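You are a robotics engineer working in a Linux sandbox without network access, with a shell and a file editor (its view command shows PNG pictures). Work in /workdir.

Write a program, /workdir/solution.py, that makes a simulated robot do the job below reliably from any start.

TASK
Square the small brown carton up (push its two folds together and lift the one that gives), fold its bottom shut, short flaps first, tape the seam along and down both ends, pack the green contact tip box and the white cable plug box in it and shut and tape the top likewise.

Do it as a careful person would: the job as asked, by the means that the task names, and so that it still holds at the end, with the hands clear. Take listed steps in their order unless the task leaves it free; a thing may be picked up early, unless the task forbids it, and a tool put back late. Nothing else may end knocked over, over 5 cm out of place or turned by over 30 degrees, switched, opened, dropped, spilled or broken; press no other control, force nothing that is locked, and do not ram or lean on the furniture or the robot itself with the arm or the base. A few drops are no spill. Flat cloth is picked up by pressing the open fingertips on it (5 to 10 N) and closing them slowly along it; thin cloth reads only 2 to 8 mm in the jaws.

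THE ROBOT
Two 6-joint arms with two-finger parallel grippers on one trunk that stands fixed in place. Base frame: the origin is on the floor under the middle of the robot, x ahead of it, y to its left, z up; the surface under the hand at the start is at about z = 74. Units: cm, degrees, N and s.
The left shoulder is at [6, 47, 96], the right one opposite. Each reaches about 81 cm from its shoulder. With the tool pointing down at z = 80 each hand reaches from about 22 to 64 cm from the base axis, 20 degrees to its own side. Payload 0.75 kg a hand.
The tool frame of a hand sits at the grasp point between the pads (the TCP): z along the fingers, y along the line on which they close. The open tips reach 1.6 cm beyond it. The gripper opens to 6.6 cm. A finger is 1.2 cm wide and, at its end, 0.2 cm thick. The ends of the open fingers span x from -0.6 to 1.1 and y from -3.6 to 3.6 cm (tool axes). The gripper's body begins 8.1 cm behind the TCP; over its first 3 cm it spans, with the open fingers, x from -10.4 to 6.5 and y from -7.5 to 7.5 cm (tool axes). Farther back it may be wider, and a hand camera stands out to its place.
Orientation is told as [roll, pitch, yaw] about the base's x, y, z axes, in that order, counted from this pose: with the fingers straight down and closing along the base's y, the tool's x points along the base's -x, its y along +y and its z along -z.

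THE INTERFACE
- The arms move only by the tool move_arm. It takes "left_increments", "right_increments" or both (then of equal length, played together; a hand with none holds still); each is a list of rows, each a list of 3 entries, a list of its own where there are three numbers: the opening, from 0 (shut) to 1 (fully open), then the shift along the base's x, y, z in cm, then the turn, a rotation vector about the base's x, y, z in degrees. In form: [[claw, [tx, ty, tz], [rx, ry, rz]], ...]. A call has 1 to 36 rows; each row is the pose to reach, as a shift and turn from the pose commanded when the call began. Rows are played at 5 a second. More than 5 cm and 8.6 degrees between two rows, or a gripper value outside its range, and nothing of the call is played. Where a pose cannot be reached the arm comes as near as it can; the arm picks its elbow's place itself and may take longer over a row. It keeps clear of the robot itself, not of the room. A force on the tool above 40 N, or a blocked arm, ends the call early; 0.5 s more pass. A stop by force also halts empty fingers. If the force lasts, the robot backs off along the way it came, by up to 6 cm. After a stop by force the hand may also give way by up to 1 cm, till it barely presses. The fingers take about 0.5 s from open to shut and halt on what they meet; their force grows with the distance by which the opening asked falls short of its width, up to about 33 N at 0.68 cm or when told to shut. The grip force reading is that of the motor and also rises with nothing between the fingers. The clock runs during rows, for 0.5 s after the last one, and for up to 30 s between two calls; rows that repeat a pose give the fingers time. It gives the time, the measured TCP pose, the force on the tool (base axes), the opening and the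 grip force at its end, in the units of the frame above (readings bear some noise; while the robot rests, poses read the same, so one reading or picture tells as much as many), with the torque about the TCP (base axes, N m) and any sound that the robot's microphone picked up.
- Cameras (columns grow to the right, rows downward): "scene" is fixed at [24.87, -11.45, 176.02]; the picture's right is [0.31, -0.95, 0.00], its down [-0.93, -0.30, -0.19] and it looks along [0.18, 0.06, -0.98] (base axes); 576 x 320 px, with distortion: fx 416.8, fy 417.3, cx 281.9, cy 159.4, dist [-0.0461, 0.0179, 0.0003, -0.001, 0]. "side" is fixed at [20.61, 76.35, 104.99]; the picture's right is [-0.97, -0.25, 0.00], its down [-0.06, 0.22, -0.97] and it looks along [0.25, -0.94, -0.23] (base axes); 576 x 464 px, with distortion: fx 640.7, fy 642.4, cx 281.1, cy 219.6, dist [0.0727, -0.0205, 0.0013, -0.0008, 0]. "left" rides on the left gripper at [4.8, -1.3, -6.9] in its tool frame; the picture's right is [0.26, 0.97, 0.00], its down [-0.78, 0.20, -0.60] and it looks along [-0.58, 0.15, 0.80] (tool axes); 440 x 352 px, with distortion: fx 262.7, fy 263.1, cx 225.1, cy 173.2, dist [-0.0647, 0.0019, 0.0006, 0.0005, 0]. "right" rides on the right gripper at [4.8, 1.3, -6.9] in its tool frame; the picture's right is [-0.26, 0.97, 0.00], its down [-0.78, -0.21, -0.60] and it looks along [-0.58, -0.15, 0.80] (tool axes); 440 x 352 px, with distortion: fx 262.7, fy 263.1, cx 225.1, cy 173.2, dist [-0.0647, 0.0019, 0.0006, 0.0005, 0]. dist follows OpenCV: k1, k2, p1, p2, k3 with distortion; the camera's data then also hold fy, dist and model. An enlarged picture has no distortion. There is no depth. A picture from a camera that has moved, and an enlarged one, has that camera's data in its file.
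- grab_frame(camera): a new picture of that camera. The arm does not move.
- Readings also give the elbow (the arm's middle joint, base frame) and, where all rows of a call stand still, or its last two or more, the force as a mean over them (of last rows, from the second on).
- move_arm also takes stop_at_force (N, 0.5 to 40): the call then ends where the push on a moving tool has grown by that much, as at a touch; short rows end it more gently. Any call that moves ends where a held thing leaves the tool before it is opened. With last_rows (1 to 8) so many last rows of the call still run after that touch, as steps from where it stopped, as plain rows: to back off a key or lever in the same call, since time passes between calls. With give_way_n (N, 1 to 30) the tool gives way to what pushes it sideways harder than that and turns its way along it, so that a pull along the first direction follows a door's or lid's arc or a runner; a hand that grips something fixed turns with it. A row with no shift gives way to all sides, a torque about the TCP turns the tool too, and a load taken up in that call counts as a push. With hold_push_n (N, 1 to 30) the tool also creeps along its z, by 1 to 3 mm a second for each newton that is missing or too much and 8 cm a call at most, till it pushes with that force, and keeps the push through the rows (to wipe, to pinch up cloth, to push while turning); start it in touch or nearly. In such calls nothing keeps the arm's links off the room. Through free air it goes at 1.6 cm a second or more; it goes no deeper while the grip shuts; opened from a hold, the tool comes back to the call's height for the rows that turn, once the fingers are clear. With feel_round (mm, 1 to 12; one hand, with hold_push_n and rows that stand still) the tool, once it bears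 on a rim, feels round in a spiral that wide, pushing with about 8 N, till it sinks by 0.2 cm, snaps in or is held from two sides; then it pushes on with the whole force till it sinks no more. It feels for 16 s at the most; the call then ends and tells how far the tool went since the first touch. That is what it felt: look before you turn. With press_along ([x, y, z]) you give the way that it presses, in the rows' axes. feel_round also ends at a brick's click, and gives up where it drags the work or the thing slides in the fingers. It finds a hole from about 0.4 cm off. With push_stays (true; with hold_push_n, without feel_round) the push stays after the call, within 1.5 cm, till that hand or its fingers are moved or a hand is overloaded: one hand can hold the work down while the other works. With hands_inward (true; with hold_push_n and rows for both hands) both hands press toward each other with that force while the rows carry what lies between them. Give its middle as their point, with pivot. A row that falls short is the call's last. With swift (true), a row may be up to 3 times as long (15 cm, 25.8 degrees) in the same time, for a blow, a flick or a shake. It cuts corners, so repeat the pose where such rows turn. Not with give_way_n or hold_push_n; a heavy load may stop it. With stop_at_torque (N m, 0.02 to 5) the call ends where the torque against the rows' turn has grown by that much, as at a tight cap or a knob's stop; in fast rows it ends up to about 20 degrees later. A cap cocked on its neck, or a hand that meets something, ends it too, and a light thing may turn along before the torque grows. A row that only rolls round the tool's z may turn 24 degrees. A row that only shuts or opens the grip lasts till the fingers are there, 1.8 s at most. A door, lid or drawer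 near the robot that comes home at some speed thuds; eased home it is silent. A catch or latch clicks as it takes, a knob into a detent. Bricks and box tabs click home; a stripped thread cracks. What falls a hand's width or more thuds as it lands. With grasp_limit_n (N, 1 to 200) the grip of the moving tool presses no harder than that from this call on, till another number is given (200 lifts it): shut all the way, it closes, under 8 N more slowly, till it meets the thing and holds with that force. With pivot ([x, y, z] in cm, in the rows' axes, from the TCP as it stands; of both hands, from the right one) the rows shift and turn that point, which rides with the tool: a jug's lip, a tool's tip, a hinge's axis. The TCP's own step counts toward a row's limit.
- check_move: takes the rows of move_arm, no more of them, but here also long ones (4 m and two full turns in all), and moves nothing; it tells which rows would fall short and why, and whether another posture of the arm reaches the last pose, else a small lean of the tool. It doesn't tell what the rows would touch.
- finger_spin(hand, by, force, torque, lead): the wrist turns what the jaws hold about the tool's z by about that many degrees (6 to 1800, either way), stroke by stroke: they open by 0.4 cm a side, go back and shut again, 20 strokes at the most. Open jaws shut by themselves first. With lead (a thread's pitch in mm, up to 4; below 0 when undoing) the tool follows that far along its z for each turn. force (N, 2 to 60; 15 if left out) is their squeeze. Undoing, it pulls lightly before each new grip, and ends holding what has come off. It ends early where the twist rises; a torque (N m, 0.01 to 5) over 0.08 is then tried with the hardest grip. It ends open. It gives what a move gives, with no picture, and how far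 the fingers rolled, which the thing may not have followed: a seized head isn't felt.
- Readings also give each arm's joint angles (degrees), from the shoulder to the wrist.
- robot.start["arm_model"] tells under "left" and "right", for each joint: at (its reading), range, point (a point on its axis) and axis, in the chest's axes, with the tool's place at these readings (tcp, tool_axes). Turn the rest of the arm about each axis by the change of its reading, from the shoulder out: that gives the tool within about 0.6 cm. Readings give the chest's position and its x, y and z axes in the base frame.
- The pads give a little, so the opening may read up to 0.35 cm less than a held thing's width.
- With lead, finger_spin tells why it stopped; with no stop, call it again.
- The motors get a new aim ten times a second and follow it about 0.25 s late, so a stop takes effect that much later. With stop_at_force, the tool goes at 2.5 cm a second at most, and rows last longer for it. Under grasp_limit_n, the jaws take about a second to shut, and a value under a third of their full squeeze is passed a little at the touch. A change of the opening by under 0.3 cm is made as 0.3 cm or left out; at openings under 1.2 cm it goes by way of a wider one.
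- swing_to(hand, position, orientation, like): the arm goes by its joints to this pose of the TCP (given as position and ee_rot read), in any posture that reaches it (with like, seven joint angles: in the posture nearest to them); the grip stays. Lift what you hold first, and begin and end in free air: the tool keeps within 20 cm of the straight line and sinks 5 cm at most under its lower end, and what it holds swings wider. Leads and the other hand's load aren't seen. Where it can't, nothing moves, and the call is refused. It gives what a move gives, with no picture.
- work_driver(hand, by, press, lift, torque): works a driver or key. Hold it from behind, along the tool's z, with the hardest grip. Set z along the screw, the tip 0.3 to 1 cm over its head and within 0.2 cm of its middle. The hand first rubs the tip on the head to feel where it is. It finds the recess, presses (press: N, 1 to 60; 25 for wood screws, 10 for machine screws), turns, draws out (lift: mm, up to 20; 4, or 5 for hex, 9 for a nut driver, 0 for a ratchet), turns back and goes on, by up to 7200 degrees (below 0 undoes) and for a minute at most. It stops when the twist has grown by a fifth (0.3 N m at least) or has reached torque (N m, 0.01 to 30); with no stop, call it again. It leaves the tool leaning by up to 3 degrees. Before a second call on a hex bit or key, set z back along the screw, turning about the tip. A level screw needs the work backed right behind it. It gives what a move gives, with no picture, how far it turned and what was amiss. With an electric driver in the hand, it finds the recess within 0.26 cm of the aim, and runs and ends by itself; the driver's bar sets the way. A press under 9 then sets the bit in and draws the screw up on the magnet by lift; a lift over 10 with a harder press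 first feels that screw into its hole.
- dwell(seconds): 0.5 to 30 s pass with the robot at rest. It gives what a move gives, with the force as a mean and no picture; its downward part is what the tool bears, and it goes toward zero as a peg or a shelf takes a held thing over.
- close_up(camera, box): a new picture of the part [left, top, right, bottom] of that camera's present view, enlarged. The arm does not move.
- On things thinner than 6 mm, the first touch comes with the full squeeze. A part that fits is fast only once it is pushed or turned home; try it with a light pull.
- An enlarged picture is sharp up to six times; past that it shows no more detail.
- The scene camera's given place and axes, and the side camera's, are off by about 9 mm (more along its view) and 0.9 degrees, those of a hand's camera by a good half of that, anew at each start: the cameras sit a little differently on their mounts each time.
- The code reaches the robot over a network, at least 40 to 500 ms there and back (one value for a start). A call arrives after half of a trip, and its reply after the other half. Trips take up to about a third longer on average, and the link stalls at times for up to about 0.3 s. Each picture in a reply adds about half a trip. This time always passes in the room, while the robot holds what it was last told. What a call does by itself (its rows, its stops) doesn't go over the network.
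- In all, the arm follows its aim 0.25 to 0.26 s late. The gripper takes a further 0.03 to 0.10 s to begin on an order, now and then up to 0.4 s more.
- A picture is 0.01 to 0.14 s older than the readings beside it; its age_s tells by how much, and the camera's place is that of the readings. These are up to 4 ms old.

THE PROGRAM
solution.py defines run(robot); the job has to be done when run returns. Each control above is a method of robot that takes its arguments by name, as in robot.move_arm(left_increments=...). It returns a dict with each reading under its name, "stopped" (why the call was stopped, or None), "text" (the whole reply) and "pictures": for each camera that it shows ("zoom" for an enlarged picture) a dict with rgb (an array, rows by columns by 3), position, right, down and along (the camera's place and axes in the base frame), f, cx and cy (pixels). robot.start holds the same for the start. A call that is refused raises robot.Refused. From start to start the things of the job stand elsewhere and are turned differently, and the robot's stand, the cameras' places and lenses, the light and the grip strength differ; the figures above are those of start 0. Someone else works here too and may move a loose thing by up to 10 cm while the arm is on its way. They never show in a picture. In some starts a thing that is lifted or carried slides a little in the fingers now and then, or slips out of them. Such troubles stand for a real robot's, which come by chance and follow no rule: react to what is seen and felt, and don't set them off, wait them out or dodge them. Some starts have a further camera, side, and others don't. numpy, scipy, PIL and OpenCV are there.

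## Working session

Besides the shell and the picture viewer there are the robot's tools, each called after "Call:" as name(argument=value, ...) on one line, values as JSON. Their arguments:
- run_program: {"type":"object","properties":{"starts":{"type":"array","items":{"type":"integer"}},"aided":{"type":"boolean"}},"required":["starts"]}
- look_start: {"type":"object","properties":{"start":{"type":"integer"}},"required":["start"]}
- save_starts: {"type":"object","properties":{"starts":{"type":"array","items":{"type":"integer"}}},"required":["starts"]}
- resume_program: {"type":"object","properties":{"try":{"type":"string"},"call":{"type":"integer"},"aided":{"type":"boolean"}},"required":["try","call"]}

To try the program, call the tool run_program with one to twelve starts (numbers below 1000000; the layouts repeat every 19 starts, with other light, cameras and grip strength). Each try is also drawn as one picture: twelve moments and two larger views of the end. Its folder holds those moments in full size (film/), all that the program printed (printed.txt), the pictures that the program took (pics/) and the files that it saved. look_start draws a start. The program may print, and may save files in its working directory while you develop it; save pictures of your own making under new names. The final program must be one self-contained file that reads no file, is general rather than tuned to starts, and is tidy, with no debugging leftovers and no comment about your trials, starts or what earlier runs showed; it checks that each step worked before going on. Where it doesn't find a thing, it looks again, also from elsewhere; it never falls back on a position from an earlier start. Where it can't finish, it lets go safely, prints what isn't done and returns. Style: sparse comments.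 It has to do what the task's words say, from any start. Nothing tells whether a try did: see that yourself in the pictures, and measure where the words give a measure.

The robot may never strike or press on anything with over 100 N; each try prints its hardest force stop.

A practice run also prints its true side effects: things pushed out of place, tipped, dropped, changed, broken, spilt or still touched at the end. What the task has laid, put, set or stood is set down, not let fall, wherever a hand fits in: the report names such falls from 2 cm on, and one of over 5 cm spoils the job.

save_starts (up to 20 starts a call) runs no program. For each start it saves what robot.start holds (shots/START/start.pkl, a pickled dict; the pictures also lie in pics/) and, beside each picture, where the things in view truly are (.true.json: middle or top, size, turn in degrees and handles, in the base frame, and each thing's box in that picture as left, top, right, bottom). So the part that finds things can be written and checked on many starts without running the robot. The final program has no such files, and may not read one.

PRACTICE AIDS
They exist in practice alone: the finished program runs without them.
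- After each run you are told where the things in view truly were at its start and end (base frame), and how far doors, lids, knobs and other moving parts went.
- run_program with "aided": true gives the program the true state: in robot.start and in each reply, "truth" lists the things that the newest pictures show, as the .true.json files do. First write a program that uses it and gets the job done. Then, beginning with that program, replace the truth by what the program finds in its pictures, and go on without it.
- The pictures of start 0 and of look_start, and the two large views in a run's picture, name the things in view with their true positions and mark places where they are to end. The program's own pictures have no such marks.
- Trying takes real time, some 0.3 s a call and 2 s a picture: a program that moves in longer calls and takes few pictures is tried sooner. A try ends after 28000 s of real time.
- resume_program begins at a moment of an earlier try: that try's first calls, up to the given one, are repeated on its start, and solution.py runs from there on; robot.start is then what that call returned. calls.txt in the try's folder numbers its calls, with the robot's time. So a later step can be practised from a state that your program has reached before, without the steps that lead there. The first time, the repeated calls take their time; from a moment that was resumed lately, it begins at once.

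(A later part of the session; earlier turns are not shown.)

```bash
cd /workdir; cat src/b_arm.py
```

```text
# ---------------------------------------------------------------- arms

LIMITS = vec([-175, 175], [-104, 70], [2, 178], [-175, 175], [-105, 126], [-175, 175])
UPPER_ARM, FOREARM, WRIST = vec(5.955, 0, 30), 30.0, 20.0
FLANGE = rot(Y, -90) @ DOWN
FRICTION = vec(0.25, 0.95, 0.62, 0.37, 0.42, 0.37)  # degrees that a moving joint trails by
COMPLIANCE = vec(0.31, 0.55, 0.3, 0.78, 0.5, 1.5)  # degrees per N m
SAG = (3.8 * Z, vec(0, 0, -12))
# Outline of the gripper in its tool frame: tips, rail, camera, bracket, motor.
OUTLINE = vec([0, 3.6, 1.6], [0, -3.6, 1.6], [0, 7.5, -8.5], [0, -7.5, -8.5], [0, 7.5, -11],
              [0, -7.5, -11], [6.5, 0, -7], [-10.4, 0, -8.5], [-10.4, 0, -13], [3, 0, -20], [-3, 0, -20])


class Hand:
    """One arm. Poses and joints are the true ones; only `reading` and `command` are the motors'."""

    def __init__(self, name, readings):
        self.name = name
        self.side = 1 if name == "right" else -1
        self.shoulder = vec(*readings["chest position"]) + readings["arm_model"][name]["point"][1]
        self.offsets, self.bias = np.zeros(6), np.zeros(6)
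        self.opening = OPEN
        self.load, self.outline = None, OUTLINE
        self.read(readings)
        self.command = self.reading
        self.restart()

    def read(self, readings):
        turn = Rotation.from_euler("xyz", readings[self.name + "_ee_rot"], degrees=True)
        self.reading = Pose(vec(*readings[self.name + "_position"]), turn.as_matrix() @ DOWN)
        self.motors = np.delete(vec(*readings[self.name + "_joint angles"]), 2)
        self.width = readings[self.name + "_grip_width"]

    @property
    def at(self):
        return self.pose_of(self.motors + self.offsets)

    def restart(self):
        """Plan the next move from where the hand is, not from where it was meant to be."""
        self.goal, self.q = self.at, self.motors + self.offsets
        asked = self.solve(self.command, self.motors)
        lag = 0 if asked is None else asked - self.motors - self.bias - self.give(self.q)
        self.lag = np.clip(lag / FRICTION, -1, 1)

    def chain(self, q):
        base = rot(Z, self.side * q[0])
        elbow = self.shoulder + base @ rot(Y, q[1]) @ UPPER_ARM
        forearm = base @ rot(Y, q[1] + q[2] - 90)
        wrist = elbow + FOREARM * forearm[:, 0]
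        rolled = forearm @ rot(X, self.side * q[3])
        R = rolled @ rot(Y, q[4]) @ rot(X, self.side * q[5]) @ FLANGE
        axes = [self.side * Z, base[:, 1], base[:, 1], self.side * forearm[:, 0], rolled[:, 1], self.side * R[:, 2]]
        points = [self.shoulder, self.shoulder, elbow, wrist, wrist, wrist]
        return Pose(wrist + WRIST * R[:, 2], R), np.array(axes), np.array(points)

    def pose_of(self, q):
        return self.chain(q)[0]

    def stretch(self, pose):
        return np.linalg.norm(pose.p - WRIST * pose.R[:, 2] - self.shoulder)

    def off_platform(self, pose):
        points = pose.p + self.outline @ pose.R.T
        return np.maximum(points[:, 0] - PLATFORM_FRONT, points[:, 2] - PLATFORM_TOP).min()

    def postures(self, pose):
        """The joints for a pose, with the wrist bent one way and the other."""
        d = pose.p - WRIST * pose.R[:, 2] - self.shoulder
        length, upper = np.linalg.norm(d), np.linalg.norm(UPPER_ARM)
        if length > upper + FOREARM - 0.05:
            return []
        rise = np.arctan2(d[2], np.hypot(d[0], d[1]))
        up = rise + np.arccos((upper ** 2 + length ** 2 - FOREARM ** 2) / (2 * upper * length))
        down = rise - np.arccos((FOREARM ** 2 + length ** 2 - upper ** 2) / (2 * FOREARM * length))
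        q2 = 90 - np.degrees(up + np.arctan2(UPPER_ARM[0], UPPER_ARM[2]))
        q3 = 90 - np.degrees(down) - q2
        M = (rot(Z, bearing(d)) @ rot(Y, q2 + q3 - 90)).T @ pose.R @ FLANGE.T
        q5 = np.degrees(np.arccos(np.clip(M[0, 0], -1, 1)))
        q1, q4, q6 = self.side * vec(bearing(d), bearing([-M[2, 0], M[1, 0]]), bearing([M[0, 2], M[0, 1]]))
        return [vec(q1, q2, q3, q4, q5, q6), vec(q1, q2, q3, wrap(q4 + 180), -q5, wrap(q6 + 180))]

    def solve(self, pose, near):
        options = [near + wrap(q - near) for q in self.postures(pose)]
        return min(options, key=lambda q: np.abs(q - near).sum(), default=None)

    def plan(self, path):
        """The posture to begin a path in, and how far it then keeps from limits and the straight wrist."""
        poses = [path[0]] + [p for a, b in zip(path, path[1:]) for p in between(a, b, steps_between(a, b, 3, 6))]
        reach = 8 * min(min(60.3 - self.stretch(pose), self.off_platform(pose) - 2.5) for pose in poses)
        if reach < 0:
            return reach, None
        options = []
        for first in self.postures(path[0]):
            worst, q = min(reach, 25), first
            for pose in poses:
                q = self.solve(pose, q)
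                worst = min(worst, (q - LIMITS[:, 0]).min(), (LIMITS[:, 1] - q).min(), 1.5 * (abs(q[4]) - 6))
            options.append((worst, first))
        return max(options, key=lambda option: min(option[0], 12) + 4 * (option[1][4] * self.q[4] > 0))

    def choose(self, paths, enough=10):
        """The first of the paths that suits the arm well, or else the one that suits it best."""
        best, best_margin = None, 0
        for path in paths:
            margin = self.plan(path)[0]
            if margin > enough:
                return path
            if margin > best_margin:
                best, best_margin = path, margin
        if best is None:
            raise Trouble(f"the {self.name} hand cannot reach its work")
        return best

    def lowest(self, pose):
        return pose.p[2] + (self.outline @ pose.R[2]).min()

    def raised(self, pose, floor):
        """The pose lifted clear of a height, and drawn in if that overstretches the arm."""
        pose = shifted(pose, max(floor - self.lowest(pose), 0) * Z)
        while self.stretch(pose) > 60.2:
            pose = shifted(pose, unit((self.shoulder - pose.p + WRIST * pose.R[:, 2]) * vec(1, 1, 0)) / 2)
        return pose

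    def route(self, pose, q, floor):
        """Up to the floor, over by the joints, and down to the pose."""
        up = self.raised(self.goal, floor)
        first, last = self.solve(up, self.q), self.solve(self.raised(pose, floor), q)
        over = np.linspace(first, last, int(np.abs((last - first) * vec(1, 1, 1, 0.8, 0.8, 0.6)).max() / 3.5) + 2)[1:]
        for joints in over[:-1]:
            while self.lowest(self.pose_of(joints)) < floor - 1:
                joints[1] -= 0.5
        return [up] + [self.pose_of(joints)._replace(opening=pose.opening, q=joints) for joints in over] + [pose] * 3

    def leg(self, target, steps):
        if target.q is None:
            return between(self.goal, target, steps)
        return [self.pose_of(q)._replace(opening=target.opening, q=q) for q in np.linspace(self.q, target.q, steps + 1)[1:]]

    def torques(self, q, force, point):
        pose, axes, points = self.chain(q)
        return (np.cross(pose.p + pose.R @ point - points, force) * axes).sum(axis=1) / 100

    def give(self, q, push=None):
        loads = [load for load in (SAG, self.load, push) if load is not None]
        return COMPLIANCE * sum(self.torques(q, *load) for load in loads)

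    def advance(self, pose, push):
        """Take the pose as the goal; returns the command that allows for the joints' friction and give."""
        q = self.solve(pose, self.q) if pose.q is None else pose.q
        if q is None:
            raise Trouble(f"the {self.name} hand cannot reach {np.round(pose.p)}")
        self.lag = np.clip(self.lag + (q - self.q) / 0.12, -1, 1)
        self.goal, self.q = Pose(pose.p, pose.R), q
        if pose.opening is not None:
            self.opening = pose.opening
        asked = q - self.offsets + self.bias + FRICTION * self.lag + self.give(q, push)
        return self.pose_of(asked)._replace(opening=self.opening)


class Arms:
    def __init__(self, robot):
        self.robot = robot
        self.left, self.right = Hand("left", robot.start), Hand("right", robot.start)
        self.heard = ""

    def call(self, control, **arguments):
        reply = getattr(self.robot, control)(**arguments)
        self.left.read(reply)
        self.right.read(reply)
        self.heard += " ".join(line for line in reply["text"].splitlines() if line.startswith("heard"))
        return reply

    def move(self, paths, speed=2.5, turn=5.5, push=None, **options):
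        """Lead hands through their lists of poses in step, allowing for the forces that they are to push with."""
        paths = {hand: [path] if isinstance(path, Pose) else path for hand, path in paths.items()}
        rows = {hand: [hand.command] for hand in paths}
        for index in range(max(map(len, paths.values()))):
            targets = {hand: path[min(index, len(path) - 1)] for hand, path in paths.items()}
            steps = max(steps_between(hand.goal, target, speed, turn) for hand, target in targets.items())
            legs = {hand: hand.leg(target, steps) for hand, target in targets.items()}
            for step in range(steps):
                commands = {hand: hand.advance(leg[step], (push or {}).get(hand)) for hand, leg in legs.items()}
                parts = max(steps_between(rows[hand][-1], row, 4.8, 8.3) for hand, row in commands.items())
                for hand, row in commands.items():
                    rows[hand] += between(rows[hand][-1], row, parts)
        for first in range(1, len(next(iter(rows.values()))), 36):
            for hand in paths:
                chunk = rows[hand][first:first + 36]
                options[hand.name + "_increments"] = [
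                    [row.opening / OPEN, (row.p - hand.command.p).tolist(), to_rotvec(row.R @ hand.command.R.T).tolist()]
                    for row in chunk]
                hand.command = chunk[-1]
            reply = self.call("move_arm", **options)
            stopped = reply["stopped"] or ("out of reach" if "out of reach" in reply["text"] else None)
            if stopped:
                for hand in paths:
                    hand.command = hand.reading
                    hand.restart()
                raise (Slipped if "left the tool" in stopped else Trouble)("the arm was stopped: " + stopped)

    def press(self, poses, push=None, speed=1.2):
        """Move to poses in touch with something, which the robot may mistake for a hold that is lost."""
        for _ in range(4):
            with suppress(Slipped):
                return self.move({hand: [pose] * 2 for hand, pose in poses.items()}, speed, push=push)

    def settle(self, *hands, within=0.2):
        """Work off what the hands miss their goals by. For free air only."""
        for _ in range(2):
            off = [hand for hand in hands if np.linalg.norm(hand.at.p - hand.goal.p) > within]
            if not off:
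                return
            for hand in off:
                miss = np.clip(hand.q - hand.motors - hand.offsets, -1.5, 1.5)
                hand.bias, hand.q = hand.bias + miss, hand.q - miss
            self.move({hand: [hand.goal] * 2 for hand in off})

    def grip(self, hand, opening):
        self.move({hand: [hand.goal._replace(opening=opening)] * 4})
        return hand.width

    def swing(self, hand, q):
        """Go by the robot's own joint move, after which the commanded pose is known exactly."""
        pose = hand.pose_of(q - hand.offsets + hand.give(q))
        angles = Rotation.from_matrix(pose.R @ DOWN.T).as_euler("xyz", degrees=True)
        reply = self.call("swing_to", hand=hand.name, position=pose.p.tolist(), orientation=angles.tolist(),
                          like=np.insert(q - hand.offsets, 2, 0).tolist())
        hand.command = hand.reading if reply["stopped"] else pose
        hand.restart()

    def flip_wrist(self, hand, q, floor):
        """Plain moves do not get through the straight wrist, so swing through it, high up at the robot's side."""
        straight = vec(0, -30, 100, (hand.q[3] + q[3]) / 2, 14 * np.sign(hand.q[4]), (hand.q[5] + q[5]) / 2)
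        self.move({hand: hand.route(hand.pose_of(straight), straight, floor)}, 4, 7.5)
        self.swing(hand, straight * vec(1, 1, 1, 1, -1, 1))

    def travel(self, paths, floor):
        """Bring hands to the beginning of their paths, in postures that suit all of the path."""
        routes = {}
        for hand, path in paths.items():
            path = [path] if isinstance(path, Pose) else path
            q = hand.plan(path)[1]
            if q is None:
                raise Trouble(f"the {hand.name} hand cannot reach {np.round(path[0].p)}")
            if q[4] * hand.q[4] < 0:
                self.flip_wrist(hand, q, floor)
            routes[hand], hand.bias = hand.route(path[0], q, floor), np.zeros(6)
        self.move(routes, 4, 7.5)
```

```bash
cd /workdir; cat src/d_job.py
```

```text
# ---------------------------------------------------------------- the job

TRIES = 2
BOXES = (WHITE_BOX, GREEN_BOX)
YAWS = {FLAT: range(-130, -49, 4), GREEN_BOX: range(-90, 90, 9), WHITE_BOX: range(-90, 90, 9), GUN: range(-60, 61, 6),
        UPTURNED: range(-140, 40, 5), UPRIGHT: range(-140, 40, 5)}
SHAPES = {FLAT: [(88,), (55,), (25,), (2,)]}
# Angle of a short flap, and how far from its crease it is pushed.
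SHORT_STROKE = ((20, 5.5), (50, 5.3), (75, 4.6), (95, 4.2), (115, 4.7), (132, 5.8))
# Way of the fingertip that presses the left short flap, the right one, and then the far long flap.
PRESSES = ((0, -3.5, 10.5), (-5.5, -3.5, 5.5), (-5.5, -3.5, -1.7), (-5.5, -3.5, 5.5), (5.5, -3.5, 5.5), (5.5, -3.5, -1.7),
           (5.5, -3.5, 10.5), (5.5, 3.5, 10.5), (5.5, 3.5, 3.2))
GUN_TOOL = aim(0, 38, 180)  # leaning so, the gripper's bracket lies on the handle's tail and the gun cannot droop
GUN_GRIP, ROLLER = vec(-8, -2.8, 2.1), vec(10.35, -6.1, 3)
# The roller's way: along the carton, up from its rim, the gun's forward lean, and the push along and up.
TAPE_UP = ((19, -4, 8, 0, 0), (15.5, -5.5, 8, 0, 0), (13.5, -5.5, 8, -5.5, 0), (13.5, -3, 8, -5.5, 1), (13.5, -0.6, 8, -5.5, 1),
           (13.9, 2.3, 10, 0, 1), (11.4, 2.5, 14, -1, 0), (11.2, 1.7, 15, -1, -7), (7.5, 1.7, 17, -2, -7), (4, 1.7, 18, -2, -7))
TAPE_DOWN = ((0, 1.7, 18, -2, -7), (-4, 1.7, 22, -2, -7), (-8, 1.7, 38, -2, -6), (-11.6, 1.7, 56, -2, -5), (-14.2, 1, 56, -1, 0),
             (-14.2, -0.6, 56, 0, 0), (-13.5, -0.6, 56, 5, 0), (-13.5, -3, 56, 5, -1), (-13.5, -6, 56, 5, -1),
             (-19, -5, 48, 0, 0), (-21, 5, 30, 0, 0))
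# Hand-camera views for calibration: azimuth from the arm's own, lean, roll, distance.
SURVEY = {"left": [(-60, 55, -120, 34), (-50, 45, 165, 34), (-20, 35, -75, 34), (0, 15, -60, 28), (50, 25, 0, 34), (20, 55, -135, 34)],
          "right": [(-90, 45, -135, 34), (-30, 50, -120, 34), (-60, 0, -150, 28), (90, 45, 120, 34), (30, 55, 165, 34), (10, 40, -150, 28)]}


def looking(point, R, distance):
    """Pose from which the hand's camera sees the point between the open fingers."""
    return Pose(point - R @ (distance * vec(-0.42, 0, 0.9) + vec(4.8, 0, -6.9)), R, OPEN)


class Job:
    def __init__(self, robot):
        self.arms = Arms(robot)
        self.eyes = Eyes(self.arms)
        self.left, self.right = self.arms.left, self.arms.right
        self.places = {}
        self.floor = 95
        self.idle = [self.left, self.right]
        self.carton = FLAT

    # ------------------------------------------------------------ looking about

    def rest(self, *hands):
        self.arms.travel({hand: Pose(vec(24, -55 * hand.side, 110), aim(0, 10), OPEN) for hand in hands}, self.floor)

    def search(self, thing):
        """Find a thing anywhere on the table: from overhead, then with the hands' cameras."""
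        last = self.places.get(thing)
        hints = [last] + [vec(*last[:3], *angles) for angles in (() if last is None else SHAPES.get(thing, ()))]
        hand, view = self.left if thing in BOXES else self.right, self.eyes.view("scene")
        for ahead, aside in ((42, 0), (45, 20), (42, -15), (45, 40), (None, None)):
            for hint in hints:
                guess = spot(view, thing, YAWS[thing], hand.shoulder, hint)
                if guess is not None:
                    place = self.eyes.locate(thing, guess, [view, self.eyes.place(self.eyes.shoot_round(thing.at(guess)))])
                    if place is not None:
                        return place
            if ahead is None:
                raise Trouble(f"cannot find the {thing.name}")
            point = vec(ahead, hand.shoulder[1] + aside * hand.side, TABLE)
            self.arms.travel({hand: looking(point, aim(bearing(point - hand.shoulder), 10), 46)}, self.floor)
            view = self.eyes.view(hand.name)

    def glance(self, thing, *hands):
        """Bring a thing's place up to date without moving. False if it is not seen near its last place."""
        views = [self.eyes.view(hand.name) for hand in hands]
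        place = self.eyes.locate(thing, self.places[thing], views) if views and thing is not self.carton else None
        if place is None:
            views.append(self.eyes.place(self.eyes.shoot_round(thing.at(self.places[thing]))))
            place = self.eyes.locate(thing, self.places[thing], views)
        if place is not None:
            self.places[thing] = place
        return place is not None

    def find(self, thing):
        self.rest(*self.idle)
        self.places[thing] = self.search(thing)

    def look(self, thing, *hands):
        if not self.glance(thing, *hands):
            self.find(thing)

    def approach(self, thing, plan, floor):
        """Bring hands to the start of the paths that plan() gives, with the thing still where they expect it."""
        trusted, paths = False, plan()
        for _ in range(5):
            self.arms.travel(paths, floor)
            seen = self.glance(thing, *paths)
            if not seen and not trusted:
                self.find(thing)
            last, paths = paths, plan()
            stayed = all(steps_between(last[hand][0], paths[hand][0], 1.8, 6) == 1 for hand in paths)
            if stayed and (seen or trusted):
                return paths
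            trusted = stayed
        raise Trouble(f"the {thing.name} does not stay in place")

    def survey(self):
        for hand in (self.left, self.right):
            self.arms.swing(hand, hand.solve(shifted(hand.goal, 3 * Z), hand.q))
        self.rest(self.left, self.right)
        for _ in range(3):
            self.places = {thing: self.search(thing) for thing in (FLAT, *BOXES)}
            if self.calibrate():
                break
        else:
            raise Trouble("the hands' cameras do not agree with the overhead one")
        self.places[FLAT] = vec(*self.places[FLAT], 2)
        self.places[GUN] = self.search(GUN)
        self.rest(self.left, self.right)
        self.lay_out()

    def calibrate(self):
        shots = [self.eyes.shoot_round(thing.at(place)) for thing, place in self.places.items()]
        flat, along = on_table(self.places[FLAT]), heading(self.places[FLAT][2])
        middles = {self.left: (flat - 12 * along + sum(on_table(self.places[box]) for box in BOXES)) / 3,
                   self.right: flat + 8.5 * along}
        for hand, middle in middles.items():
            for azimuth, lean, roll, distance in SURVEY[hand.name]:
                R = aim(bearing(middle - hand.shoulder) + hand.side * azimuth, lean, hand.side * roll)
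                pose = hand.raised(looking(middle, R, distance), 88)
                if hand.plan([pose])[0] > 3:
                    self.arms.travel({hand: pose}, 88)
                    shots.append(self.eyes.shoot(hand.name))
            self.rest(hand)
        agreed = self.eyes.calibrate(shots, self.places)
        self.left.restart()
        self.right.restart()
        return agreed

    def lay_out(self):
        """Choose where on the table each stage of the work is done."""
        view = self.eyes.view("scene")
        colours = view.from_above(TABLE)
        taken = view.fill([solid for thing in (FLAT, *BOXES) for solid in thing.at(self.places[thing])])
        covered = cv2.dilate(sample(taken.astype(np.uint8), view.project(MAP + TABLE * Z)), np.ones((7, 7), np.uint8)) > 0
        top = blobs(closed(colours.blue | covered, 7), 7)[0]
        middle = top[:, (MAP[0, :, 1] > -45) & (MAP[0, :, 1] < 25)]
        self.edge = np.percentile(MAP[middle.argmax(axis=0), 0, 0][middle.any(axis=0)], 30)
        self.free = (top | colours.white) & (MAP[..., 0] > self.edge + 1) & (MAP[..., 0] < self.edge + 34)

        x = max(42, self.edge + 12)
        gun_side = np.vstack(GUN.at(self.places[GUN]))[:, 1].max()
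        in_reach = self.left.shoulder[1] - 5.6 - np.sqrt(57 ** 2 - (x - self.left.shoulder[0]) ** 2)
        self.flat_place = vec(x, max(gun_side + 54, in_reach) - 12, -90)
        x = max(39, self.edge + 11)
        self.work_place = vec(x, -15, -68)
        self.tape_place = vec(x, 0.35 * (x - 39) - 16, -48)
        self.pack_place = vec(x, self.left.shoulder[1] - np.sqrt(60 ** 2 - (x - self.left.shoulder[0]) ** 2), -80)

    # ------------------------------------------------------------ moving things about

    def drag(self, hand, thing, plan):
        """Press a fingertip on a thing and slide it; plan() gives the point, its shift and the thing's new place."""
        def paths():
            point, shift, _ = plan()
            away = bearing(point - hand.shoulder)
            return {hand: hand.choose([by_tip(point + offset, aim(away, lean), 0) for offset in (5 * Z, 0, shift)]
                                      for lean in (0, 15, 30, 45, 55))}

        self.approach(thing, paths, 82)
        (point, shift, end), R = plan(), hand.goal.R
        self.arms.move({hand: by_tip(point + Z, R)})
        self.arms.move({hand: by_tip(point, R)}, 0.5, push={hand: (-6 * Z, TIP * Z)})
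        self.arms.move({hand: by_tip(point + shift, R)}, 1.5, push={hand: (3 * unit(shift) - 6 * Z, TIP * Z)})
        probe("drag")
        self.arms.move({hand: [by_tip(point + shift + up * Z, R) for up in (0, 6)]})
        self.places[thing][:3] = end
        self.look(thing, hand)

    def box_grips(self, box, place, leans):
        return [Pose(on_table(place, box.size[2] - 0.9), aim(yaw, lean), OPEN) for lean in leans
                for yaw in sorted((place[2], place[2] + 180), key=lambda yaw: abs(wrap(yaw + 35)))]

    def pick_box(self, box, leans):
        """Take a box by its long sides; returns the grip."""
        hand = self.left
        for _ in range(6):
            def paths():
                return [[shifted(grip, 8 * Z), grip] for grip in self.box_grips(box, self.places[box], leans)]

            def nearer():
                top = on_table(self.places[box], box.size[2])
                shift = 6 * heading(bearing(hand.shoulder - top))
                return top, shift, self.places[box] + shift

            if max(hand.plan(path)[0] for path in paths()) < 4:
                self.drag(hand, box, nearer)
                continue
            self.approach(box, lambda: {hand: hand.choose(paths())}, 82)
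            grip = min(self.box_grips(box, self.places[box], leans), key=lambda grip: np.abs(grip.R - hand.goal.R).sum())
            self.arms.move({hand: shifted(grip, 3 * Z)})
            self.arms.settle(hand)
            self.arms.move({hand: grip}, 1.0)
            if hand.at.p[2] - grip.p[2] < 0.8 and abs(self.arms.grip(hand, 0) - box.size[1]) < 0.5:
                hand.load = (2 * Z, np.zeros(3))
                return grip
            self.arms.grip(hand, OPEN)
            self.arms.move({hand: shifted(grip, 8 * Z)})
        raise Trouble(f"cannot take hold of the {box.name}")

    def room_for(self, box):
        """The nearest place where a box is out of the way and easy to pack from."""
        flat = np.vstack(FLAT.at(self.places[FLAT]) + FLAT.at(self.flat_place))
        squaring = Thing("", "", block((-18, 30), (-14, 14), (0,)), block((-25, 0), (-3.5, 3.5), (0,))).at(self.flat_place)
        working = [drum(17, (0,)) + on_table(self.work_place)] + UPRIGHT.at((*self.pack_place, 0, 0, 0, 0))
        others = [other.at(self.places[other])[0] for other in BOXES if other is not box]
        blocked = ~self.free | footprint([flat] + squaring + working + others, 1.0)
        x, y, yaw = self.places[box]
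        moves = np.hypot(MAP[..., 0] - x, MAP[..., 1] - y)
        length, width = box.size[:2] / 2
        options = []
        for turned in (yaw, *range(-90, 90, 15)):
            grip = self.box_grips(box, (0, 0, turned), [20])[0]
            reach = np.linalg.norm(MAP + grip.p - WRIST * grip.R[:, 2] - self.left.shoulder, axis=2)
            needs = Thing("", "", box.solids[0], block((-2, 2), (-width - 1.7, width + 1.7), (0,))).at((0, 0, turned))
            cost = moves + abs(wrap(turned - yaw, 180)) / 20 + 400 * share(blocked, stencil(needs, 0.4)) + 100 * (reach > 58)
            options.append((cost.min(), vec(*MAP.reshape(-1, 3)[cost.argmin()][:2], turned)))
        return min(options, key=lambda option: option[0])[1]

    def clear_boxes(self):
        hand = self.left
        for _ in range(3):
            for box in sorted(BOXES, key=lambda box: -self.places[box][1]):
                room = self.room_for(box)
                if np.linalg.norm(room[:2] - self.places[box][:2]) < 1.5 and abs(wrap(room[2] - self.places[box][2], 180)) < 20:
                    continue
                grip = self.pick_box(box, (0, 15, 25, 35))
                lean = np.degrees(np.arccos(min(-grip.R[2, 2], 1)))
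                path = hand.choose([shifted(grip, 6 * Z), shifted(down, 6 * Z), shifted(down, -0.2 * Z)]
                                   for down in self.box_grips(box, self.room_for(box), [lean]))
                self.arms.move({hand: path[:2]})
                self.arms.move({hand: path[2]}, 1.0)
                hand.load = None
                self.arms.grip(hand, OPEN)
                self.arms.move({hand: path[1]})
                self.places[box] = vec(*path[2].p[:2], bearing(path[2].R[:, 1]) - 90)
                self.look(box, hand)
        self.rest(hand)

    # ------------------------------------------------------------ squaring up

    def slide_flat(self):
        def plan():
            """A flat that is dragged by a point off its middle turns as well."""
            start, end = self.places[FLAT], self.flat_place
            first, last = (on_table(place, 1.1) + 8.6 * heading(place[2]) for place in (start, end))
            shift, turn = last - first, end[2] - start[2]
            lever = 170 * np.radians(turn) * np.cross(shift, Z) / (shift @ shift + 1)
            if abs(turn) > 3 * np.linalg.norm(shift):
                lever = 15 * heading(start[2])
            lever = rot(Z, start[2]) @ np.clip(lever @ rot(Z, start[2]), vec(-15, -6, 0), vec(15, 6, 0))
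            return first + lever, shift + rot(Z, turn) @ lever - lever, end

        for _ in range(6):
            if (np.abs(self.places[FLAT][:3] - self.flat_place) < vec(2, 1.5, 5)).all():
                return
            self.drag(self.right, FLAT, plan)
        raise Trouble("cannot slide the flat carton into place")

    def at_near_fold(self, angle, back=0.0, up=0.0):
        """The left fingertips stand on the table against the lower layer, and lean away as the wall rises."""
        x, y, yaw = self.places[FLAT][:3]
        lean = np.interp(angle, (35, 80), (13, 50))
        corner = on_table((x, y), up + 1.2 * sin(lean)) - (12.07 + back) * heading(yaw)
        return Pose(corner - aim(yaw, lean) @ vec(-0.6, 0, TIP), aim(yaw, lean), 4.0)

    def far_fold(self, angle):
        x, y, yaw = self.places[FLAT][:3]
        return on_table((x, y), 0.7 + 17 * sin(angle)) + (12.4 + 17 * cos(angle)) * heading(yaw)

    def over_far_fold(self, angle, back=0.0, up=0.0):
        """The right fingers overhang the fold, so that they push its upper layer."""
        yaw = self.places[FLAT][2]
        R = aim(yaw + 180, np.interp(angle, (10, 60), (-14, -22)))
        return Pose(self.far_fold(angle) + back * heading(yaw) + (up + 0.3 - angle / 150) * Z - R @ vec(-0.6, 0, 0.8), R, 5.0)

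    def round_far_fold(self, angle, back=0.0, up=0.0):
        """One right finger lies behind the fold; the other comes to bear on the top wall."""
        yaw = self.places[FLAT][2]
        R = aim(yaw + 180, 38, 90)
        depth, opening = (np.interp(angle, (35, 80), ends) for ends in ((1.3, 2.2), (6, 3.6)))
        tip = self.far_fold(angle) - depth * (Z + heading(yaw) / np.tan(np.radians(max(angle, 52))))
        return Pose(tip + back * heading(yaw) + up * Z + R @ vec(0, opening / 2 * np.sign(R[2, 1]), -TIP), R, opening)

    def squeeze(self, angle, far_pose):
        """Push the two folds together. Returns how far the right hand got beyond its goal."""
        along = heading(self.places[FLAT][2])
        force = np.interp(angle, (30, 50, 90), (12, 9, 5))
        down = np.interp(angle, (0, 75, 92), (0, 4, 11))
        push = {self.left: (0.7 * force * along - 4 * Z, TIP * Z), self.right: (-force * along - down * Z, TIP * Z)}
        self.arms.press({self.left: self.at_near_fold(angle), self.right: far_pose}, push)
        probe(f"{angle:.0f} {F()}", True, 'side')
        return (far_pose.p - self.right.at.p) @ along

    def raise_walls(self, far_hand, angles):
        """Lift the far fold while squeezing. Returns the angle reached."""
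        reached = self.places[FLAT][3]
        for angle in angles:
            if not -1.7 < self.squeeze(angle, far_hand(angle)) < 1.3:
                break
            reached = angle
        return reached

    def set_stop(self, angle):
        """Stand the left fingertips just short of the near fold; the carton will slide up to them."""
        self.arms.move({self.left: self.at_near_fold(angle, 0.8, 1)})
        self.arms.settle(self.left)
        self.places[FLAT][:2] -= 0.8 * heading(self.places[FLAT][2])[:2]
        self.arms.move({self.left: [self.at_near_fold(angle)] * 2}, 0.5, push={self.left: (-4 * Z, TIP * Z)})

    def break_open(self):
        left, right, near, far = self.left, self.right, self.at_near_fold, self.over_far_fold
        self.slide_flat()
        self.approach(FLAT, lambda: {left: [near(0, 2, 5), near(0), near(80)], right: [far(0, 3, 5), far(0), far(80)]}, 82)
        self.arms.move({right: far(0, 1.2, 1)})
        self.arms.settle(right)
        self.arms.move({right: far(0, 1.2)}, 0.6)
        self.set_stop(0)
        slack = 0
        for _ in range(3):
            beyond = self.squeeze(2, far(2, -slack))
            if beyond < 0.3:
                break
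            slack += beyond
        reached = self.raise_walls(lambda angle: far(angle, -slack), (8, 18, 32, 55, 74))
        rest = max(2, reached - 55)
        self.arms.move({right: [far(angle, 0.3 - slack) for angle in np.linspace(reached, rest, 4)] + [far(rest, 4, 1), far(rest, 6, 6)]}, 1.2)
        self.arms.move({left: [near(reached, 1, 0.5), near(reached, 4, 6)]})
        self.places[FLAT] = vec(*self.places[FLAT][:3], rest)

    def bend_over(self):
        """Take the walls well past square, as far as they go; the creases spring back to square."""
        left, right, near, far = self.left, self.right, self.at_near_fold, self.round_far_fold

        def paths():
            angle = self.places[FLAT][3]
            return {left: [near(angle, 4, 5), near(angle), near(90)], right: [far(angle, 4, 5), far(angle), far(90), far(138)]}

        self.approach(FLAT, paths, 82)
        angle = self.places[FLAT][3]
        self.set_stop(angle)
        self.arms.move({right: [far(angle, 3), far(angle)]}, 1.2)
        if self.raise_walls(far, np.linspace(angle + 5, 97, 5)) > 90:
            self.arms.move({left: [near(90, 4, 2), near(90, 17, 5)]})
            for angle, force in ((107, 10), (120, 7), (130, 6), (138, 8)):
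                self.arms.press({right: far(angle)}, {right: (-force * Z, TIP * Z)})
                probe("over" + F(), True, 'side')
            for angle in (120, 100, 90):
                self.arms.press({right: far(angle, 0.5, 0.6)})
            self.places[FLAT][3] = 88
        self.arms.press({left: backed(left.goal, 3), right: backed(right.goal, 8, OPEN)})

    def square_up(self):
        for _ in range(TRIES):
            if self.places[FLAT][3] < 10:
                self.break_open()
            else:
                self.bend_over()
            probe("free", True, 'side')
            self.look(FLAT, self.right)
            if self.places[FLAT][3] > 84:
                return
        raise Trouble("cannot square the carton up")
```

```bash
cd /workdir; cat src/e_flaps.py src/f_tape.py src/g_pack.py
```

```text
    def stand_up(self):
        """Pinch the upper bottom flap and with it turn the carton bottom up, onto the work place."""
        hand = self.right

        def path(turn, slant):
            yaw, poses = self.places[FLAT][2], []
            start, end = on_table(self.places[FLAT], 8.85), on_table(self.work_place, 18)
            for done in np.linspace(0, 1, 13):
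                tilt, over = min(135 * done, 90), max(done - 0.25, 0) / 0.75
                M = rot(Z, yaw + 90 + (self.work_place[2] - yaw + turn) * over) @ rot(Y, tilt)
                middle = start + (end - start) * vec(over, over, min(tilt / 30, 1))
                poses.append(Pose(middle + M @ vec(-12.2, 0, 8.7), M @ aim(slant, 90, -90)))
            return [shifted(backed(poses[0], 5), 1.5 * Z, OPEN), *poses, shifted(poses[-1], -4.6 * Z)]

        self.rest(self.left)
        _, grip, *carry, down = self.approach(FLAT, lambda: {hand: hand.choose(
            path(turn, slant) for turn in (-180, 0) for slant in (25, 15, 35, 45))}, self.floor)[hand]
        self.arms.move({hand: grip}, 1.5)
        self.arms.settle(hand)
        self.arms.grip(hand, 0)
        probe(f"pinched {hand.width}", True, 'side')
        hand.load = (1.1 * Z, 10 * Z)
        self.arms.move({hand: carry})
        probe(f"carried {hand.width}", True, 'side')
        self.arms.move({hand: [down] * 2}, 0.8)
        hand.load = None
        self.arms.grip(hand, 4)
        self.arms.move({hand: backed(down, 6)})
        self.carton, self.floor = UPTURNED, 104
        self.places[UPTURNED] = vec(*self.work_place, 5, 0, 0, 0)
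        self.rest(hand)
        self.look(UPTURNED)

    # ------------------------------------------------------------ folding the flaps

    def on_rim(self, along, across, up):
        """A point told from the middle of the carton's opening: to the right, away and up."""
        place = self.places[self.carton]
        return on_table(place, self.carton.size[2] + up) + rot(Z, place[2]) @ vec(along + across * sin(place[3]), across, 0)

    def toward(self, azimuth, lean, roll=0):
        return aim(self.places[self.carton][2] + azimuth, lean, roll)

    def pinch(self, hand, plan):
        """Take a flap between the fingers; plan() gives paths from before it. Returns the rest of the one chosen."""
        _, grip, *rest = self.approach(self.carton, lambda: {hand: hand.choose(plan())}, self.floor)[hand]
        self.arms.move({hand: grip}, 1.5)
        self.arms.settle(hand)
        if not 0.1 < self.arms.grip(hand, 0) < 0.6:
            raise Trouble("missed the flap")
        probe(f"pinched {hand.width}", True)
        self.idle.remove(hand)
        return rest

    def unpinch(self, hand, opening):
        self.arms.grip(hand, opening)
        self.arms.move({hand: backed(hand.goal, 6.5)})
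        self.idle.append(hand)

    def carried(self, pose, target):
        """Where a pose on the carton gets to when the carton goes to the target place."""
        place = self.places[self.carton]
        turn = rot(Z, target[2] - place[2])
        return Pose(on_table(target) + turn @ (pose.p - on_table(place)), turn @ pose.R)

    def is_at(self, target):
        return (np.abs(self.places[self.carton][:3] - target) < vec(1.2, 1.5, 3)).all()

    def bring(self, hand, target):
        """Slide the carton to a place by the flap that the hand holds."""
        for _ in range(3):
            self.look(self.carton)
            if self.is_at(target):
                return
            self.arms.move({hand: [self.carried(hand.goal, target)] * 2}, 1.2, 3)
            self.places[self.carton][:3] = target

    def twist_short_flap(self):
        """Paths that grip the left short flap from above and twist it inward."""
        yaw, skew = self.places[self.carton][2:4]
        for lean in (25, 35, 15):
            turns = [rot(Z, yaw - skew * (1 - angle / 60)) @ rot(Y, angle) for angle in (0, 25, 40, 55)]
            poses = [Pose(self.on_rim(-12.15, 0, 0) + turn @ vec(0, 1.5, 6.8), turn @ aim(90, lean)) for turn in turns]
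            yield [backed(poses[0], 6.5, 4.6)] + poses

    def twist_long_flap(self, side, target):
        """Paths that grip the left end of the far (1) or near (-1) long flap and twist it inward."""
        for lean in (75, 85):
            turns = [rot(heading(self.places[self.carton][2]), side * angle) for angle in (0, 25, 40, 60, 80)]
            poses = [Pose(self.on_rim(-9.5, 8.65 * side, 0) + turn @ (6 * Z), turn @ self.toward(0, lean)) for turn in turns]
            yield [backed(poses[0], 6.5, 4.6), *poses, self.carried(poses[2], target)]

    def brace(self):
        """An open sleeve shears at any push, unless a short flap leans in between the long ones."""
        twists = self.pinch(self.right, self.twist_short_flap)
        self.arms.move({self.right: twists + twists[-1:]}, turn=4)
        probe("twisted", True)
        self.arms.move({self.right: twists[::-1]}, turn=4)
        self.unpinch(self.right, 3)
        self.places[self.carton][3] /= 2
        probe("braced", True)

    def at_short_flap(self, hand, angle, radius, across, swing, off=0.0):
        """Shut fingertips on the short flap at the hand's own end; leaning so, the gripper passes the long flaps' ends."""
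        R = self.toward(90 + 90 * hand.side - swing, 48)
        along, up = 12.15 - radius * sin(angle) + (0.2 + off) * cos(angle), radius * cos(angle) + (0.2 + off) * sin(angle)
        corner = vec(np.interp(angle, (30, 50), (-0.6, 1.1)), 0, TIP)
        return Pose(self.on_rim(hand.side * along, across, up) - R @ corner, R, 0)

    def short_stroke(self, hand, first, last):
        def path(swing):
            stroke = [self.at_short_flap(hand, angle, radius, np.interp(angle, (40, 90), (first, last)), swing)
                      for angle, radius in SHORT_STROKE]
            before = self.at_short_flap(hand, 0, 5.5, first, swing, 2.5)
            return [shifted(before, 6 * Z), before, *stroke, stroke[-1], backed(stroke[-1], 9), shifted(before, 6 * Z)]

        return hand.choose(map(path, (12, 20, 5)))

    def crease_short_flap(self, hand, path):
        """Bend it as far in as it goes; it springs back to a little above level."""
        self.arms.move({hand: path[1]})
        self.arms.settle(hand, within=0.4)
        self.arms.move({hand: path[2:5]}, 1.2)
        probe(F(), True)
        self.arms.move({hand: path[5:-2]}, 1.2)
        probe(F(), True)
        self.arms.move({hand: path[-2:]})
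        probe(F(), True)

    def crease_left_flap(self):
        left, right = self.left, self.right
        paths = self.approach(self.carton, lambda: {
            left: self.short_stroke(left, -2.5, -2.5),
            right: right.choose([self.at_short_flap(right, 0, up, -2.5, swing, off) for up, off in ((11, 4), (1, 2.5), (1, 0))]
                                for swing in (12, 20, 30))}, self.floor)
        self.arms.move({right: paths[right][1:]}, 1.5)
        self.crease_short_flap(left, paths[left])
        self.arms.move({right: paths[right][1::-1]})
        self.places[self.carton][3] = 0

    def twist(self, poses):
        self.arms.move({self.left: [shifted(pose, -Z) for pose in poses]}, turn=4)
        probe("twisted", True)

    def crease_flaps(self):
        """A long flap only passes over the short ones while they are held level."""
        left, right = self.left, self.right

        def presses(tilt):
            R = rot(heading(self.places[self.carton][2] + 90), tilt) @ self.toward(-90, 0)
            return [by_tip(self.on_rim(*point), R, 0) for point in PRESSES]

        self.find(self.carton)
        ajar, over, half, far_in, _ = self.pinch(left, lambda: self.twist_long_flap(1, self.work_place))
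        path = self.short_stroke(right, 6, 3.5)
        self.arms.travel({right: path}, self.floor)
        self.crease_short_flap(right, path)
        start, *tucks, clear, above, hold = path = right.choose(map(presses, (10, 20, 0, 30)))
        self.arms.travel({right: path}, self.floor)
        self.twist([ajar])
        self.arms.move({right: tucks}, 1.5)
        self.twist([over])
        self.arms.move({right: [clear, above]})
        self.twist([half, far_in, far_in, half])
        self.arms.move({right: hold}, 1.5)
        self.idle.remove(right)
        self.unpinch(left, 2)
        self.places[self.carton][4:] = 58, 0, 88

        ajar, over, half, far_in, _ = self.pinch(left, lambda: self.twist_long_flap(-1, self.tape_place))
        self.twist([ajar, over, half, far_in, far_in, half])
        self.arms.move({right: above, left: over})
        self.idle.append(right)
        self.rest(right)
        self.places[self.carton][4:6] = 35
        self.bring(left, self.tape_place)
        self.unpinch(left, 2)
        probe("let go", True)

    def fold_long_flaps(self):
        """The right hand folds the near flap; the left follows with the far one and ends up holding both."""
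        left, right = self.left, self.right

        def near(across, up, swing):
            return by_corner(self.on_rim(4.5, across, up), self.toward(90 + swing, 45), 0)

        def far(across, up, lean):
            return by_corner(self.on_rim(-3, across - OPEN / 2, up), self.toward(0, lean), OPEN)

        leads = ((-5.2, 11), (-5.2, 6), (-5, 3.5), (-3.8, 1.3), (-3.4, 0.3), (-3.4, 0.3))
        follows = ((5.2, 11), (5.2, 6), (5, 3.5), (3.7, 1.3), (3.3, 0.3), (3.3, 0.3))
        paths = self.approach(self.carton, lambda: {
            left: left.choose([far(*step, lean) for step in follows] for lean in (45, 35, 52)),
            right: right.choose([near(*step, swing) for step in leads] for swing in (0, 15, -15, 30))}, self.floor)
        for hand in (right, left):
            self.arms.move({hand: paths[hand][1:]}, 1.0, push={hand: (-9 * Z, TIP * Z)})
            probe("down" + F(), True)
        self.arms.move({right: [shifted(right.goal, 4 * Z), paths[right][0]]})
        probe("shut" + F(), True)
        self.places[self.carton][4:] = 90
        self.idle = [right]

    # ------------------------------------------------------------ taping

    def gun_grip(self):
        turn = rot(Z, self.places[GUN][2])
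        return Pose(on_table(self.places[GUN]) + turn @ GUN_GRIP, turn @ GUN_TOOL, 5.3)

    def take_gun(self):
        hand = self.right
        for _ in range(TRIES):
            self.find(GUN)
            grip = self.approach(GUN, lambda: {hand: [backed(self.gun_grip(), 10, 5.3), self.gun_grip()]}, 86)[hand][1]
            self.arms.move({hand: backed(grip, 5)})
            self.arms.settle(hand)
            self.arms.move({hand: [grip] * 2}, 1.0)
            probe("gun", True)
            if 1.9 < self.arms.grip(hand, 0) < 2.35:
                hand.load = (2.5 * Z, GUN_TOOL.T @ vec(4, 1, 0))
                hand.outline = np.vstack([OUTLINE, (block((-18.4, 11.6), (-7.3, 5.3), (0.5, 5.3)) - GUN_GRIP) @ GUN_TOOL])
                self.idle.remove(hand)
                return
            self.arms.grip(hand, 5.3)
            self.arms.move({hand: backed(grip, 10)})
        raise Trouble("cannot take hold of the tape gun")

    def put_gun_back(self):
        hand, grip = self.right, self.gun_grip()
        self.arms.travel({hand: [shifted(grip, 4 * Z), grip]}, self.floor)
        self.arms.settle(hand)
        self.arms.press({hand: shifted(grip, -0.2 * Z)}, speed=0.8)
        hand.load, hand.outline = None, OUTLINE
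        self.arms.grip(hand, 5.3)
        self.arms.move({hand: backed(grip, 10)})
        self.idle.append(hand)
        self.rest(hand)
        probe('taped', True, 'side')
        probe('taped', True)

    def roller_at(self, along, up, lean):
        """The gun is pulled from right to left, head down, its handle leading."""
        back = heading(self.places[self.carton][2])
        across = np.cross(back, Z)
        gun = rot(across, lean) @ np.column_stack([-Z, back, across])
        return Pose(self.on_rim(along, 0, up) + gun @ (GUN_GRIP - ROLLER), gun @ GUN_TOOL)

    def roll(self, way):
        for along, up, lean, ahead, lift in way:
            force = ahead * heading(self.places[self.carton][2]) + lift * Z
            self.arms.move({self.right: self.roller_at(along, up, lean)}, 1.0, 4, {self.right: (force, GUN_TOOL.T @ (ROLLER - GUN_GRIP))})
            gshow((along, up, lean))

    def lay_tape(self):
        self.look(self.carton)
        self.arms.travel({self.right: [self.roller_at(*step[:3]) for step in TAPE_UP + TAPE_DOWN]}, 84)
        self.roll(TAPE_UP[1:2])
        self.arms.settle(self.right)
        self.roll(TAPE_UP[2:])

    def anchor(self):
        """Hold the carton down beside the seam, out of the gun's way."""
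        hand = self.left
        path = hand.choose([by_corner(self.on_rim(-9, 6.5, up), self.toward(azimuth, lean), 0) for up in (4, 0.3)]
                           for lean in (55, 45) for azimuth in (-30, -20, -40))
        self.arms.press({hand: shifted(hand.goal, 2 * Z)})
        self.arms.travel({hand: path}, self.on_rim(0, 0, 3)[2])
        self.arms.press({hand: path[1]}, {hand: (-13 * Z, TIP * Z)})
        probe("anchor" + F(), True)

    def lay_tape2(self):
        self.roll(TAPE_DOWN)
        self.arms.press({self.left: shifted(self.left.goal, 4 * Z)})
        self.idle.append(self.left)
        self.floor = self.on_rim(0, 0, 4)[2]
        self.rest(self.left)

    # ------------------------------------------------------------ packing

    def at_end_wall(self, hand, place, height, roll=None, back=0.0):
        """Fingertips on the hand's own end wall: spread and square to it they hold, shut and aslant they are a pivot."""
        inward = -hand.side * heading(place[2])
        if roll is None:
            R = rot(inward, -45 * (hand is self.right)) @ aim(bearing(inward), 55)
        else:
            R = rot(inward, roll) @ aim(bearing(inward), 90 - 8 * cos(roll))
        contact = on_table(place, height) - (12.35 + back + 0.6 * abs(R[:, 0] @ inward)) * inward
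        return Pose(contact - TIP * R[:, 2], R, 0 if roll is None else 6)

    def clamp(self, driver, way):
        """Take the carton between the hands along way(), a list of places, heights and rolls of the driving hand."""
        hands = (self.left, self.right)

        def poses(step, back=0.0, up=0.0):
            place, height, roll = step
            return {hand: self.at_end_wall(hand, place, height + up, roll if hand is driver else None, back) for hand in hands}

        def paths():
            steps = [poses(way()[0], 4, 3), *map(poses, way()), poses(way()[-1], 3, 3)]
            return {hand: [step[hand] for step in steps] for hand in hands}

        self.approach(self.carton, paths, self.floor)
        self.arms.move(poses(way()[0], 1.8))
        self.arms.settle(*hands)
        self.places[self.carton][:2] -= 0.7 * driver.side * heading(self.places[self.carton][2])[:2]
        steps = way()
        self.arms.move({driver: poses(steps[0])[driver]}, 0.8)
        for part in [steps[:1] * 2] + [steps[i:i + 4] for i in range(1, len(steps), 4)]:
            push = {hand: (-13 * hand.side * heading(part[-1][0][2]), TIP * Z) for hand in hands}
            self.arms.move({hand: [poses(step)[hand] for step in part] for hand in hands}, 1.2, 5, push)
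            cshow(f"clamp {part[-1][2]:.0f}")
        self.arms.move({hand: [poses(steps[-1], *away)[hand] for away in ((0.5, 0), (3, 0), (3, 3))] for hand in hands}, 1.0)
        self.places[self.carton][:3] = steps[-1][0]

    def turn_upright(self):
        def slide():
            start = self.places[UPTURNED][:3]
            return [(start + (self.pack_place - start) * done, 13.5, 0) for done in np.linspace(0, 1, 9)]

        def roll():
            start = self.places[UPTURNED][:3]
            return [(start + (self.pack_place - start) * done,
                     np.interp(done, (0, 0.1, 0.2, 0.7, 0.95, 1), (11.15, 14, 16, 16, 10, 7.3)), 180 - sense * 180 * done)
                    for done in np.linspace(0, 1, 21)]

        self.look(UPTURNED)
        if not self.is_at(self.pack_place):
            self.clamp(self.left, slide)
        sense = np.sign(self.right.q[4])
        self.clamp(self.right, roll)
        self.carton, self.floor = UPRIGHT, 96
        self.places[UPRIGHT] = vec(*self.pack_place, 0, 0, 0, 0)
        self.find(UPRIGHT)

    def pack_box(self, box, tilt):
        """The gripper only just fits the opening, so it is tilted to set a box down at one side."""
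        hand = self.left
        grip = self.pick_box(box, (20, 12, 26))
        lean = np.degrees(np.arccos(min(-grip.R[2, 2], 1)))
        hand.outline = np.vstack([OUTLINE, (box.at(self.places[box])[0] - grip.p) @ grip.R])
        self.arms.move({hand: shifted(grip, 8 * Z)})
        probe(f"lifted {hand.width}")

        def path():
            R = rot(heading(self.places[UPRIGHT][2]), tilt) @ self.toward(0, lean)
            down = Pose(self.on_rim(0.5, 9.2 * sin(tilt), 0), R)
            down = shifted(down, (TABLE + 2 * BOARD - hand.lowest(down)) * Z)
            aside = np.sign(tilt) * heading(self.places[UPRIGHT][2] + 90)
            return {hand: [Pose(self.on_rim(-2.5, 0, 10.5 + box.size[2]), self.toward(0, lean + 5))] + [
                shifted(down, up * Z + off * aside) for up, off in ((11, 0.5), (6, 0.5), (4, -0.3), (1.5, -0.3), (0, 0))]}

        above, *entry, down = self.approach(UPRIGHT, path, self.floor)[hand]
        self.arms.move({hand: entry[0]})
        self.arms.settle(hand)
        probe("entry" + F(), True)
        self.arms.move({hand: entry[1:3]}, 1.2)
        probe("entry" + F(), True)
        self.arms.press({hand: down}, {hand: (-3 * Z, TIP * Z)}, 0.8)
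        probe("down" + F(), True, 'left')
        hand.load, hand.outline = None, OUTLINE
        self.arms.grip(hand, OPEN)
        self.arms.move({hand: [*entry[::-1], above]}, 1.5)
        probe("out" + F(), True, 'left')
        log(things(self.arms.robot.truth).get(box.name))

    def pack(self):
        for box, tilt in ((GREEN_BOX, 22), (WHITE_BOX, -18)):
            self.pack_box(box, tilt)
        self.rest(self.left)
        self.look(UPRIGHT)
```

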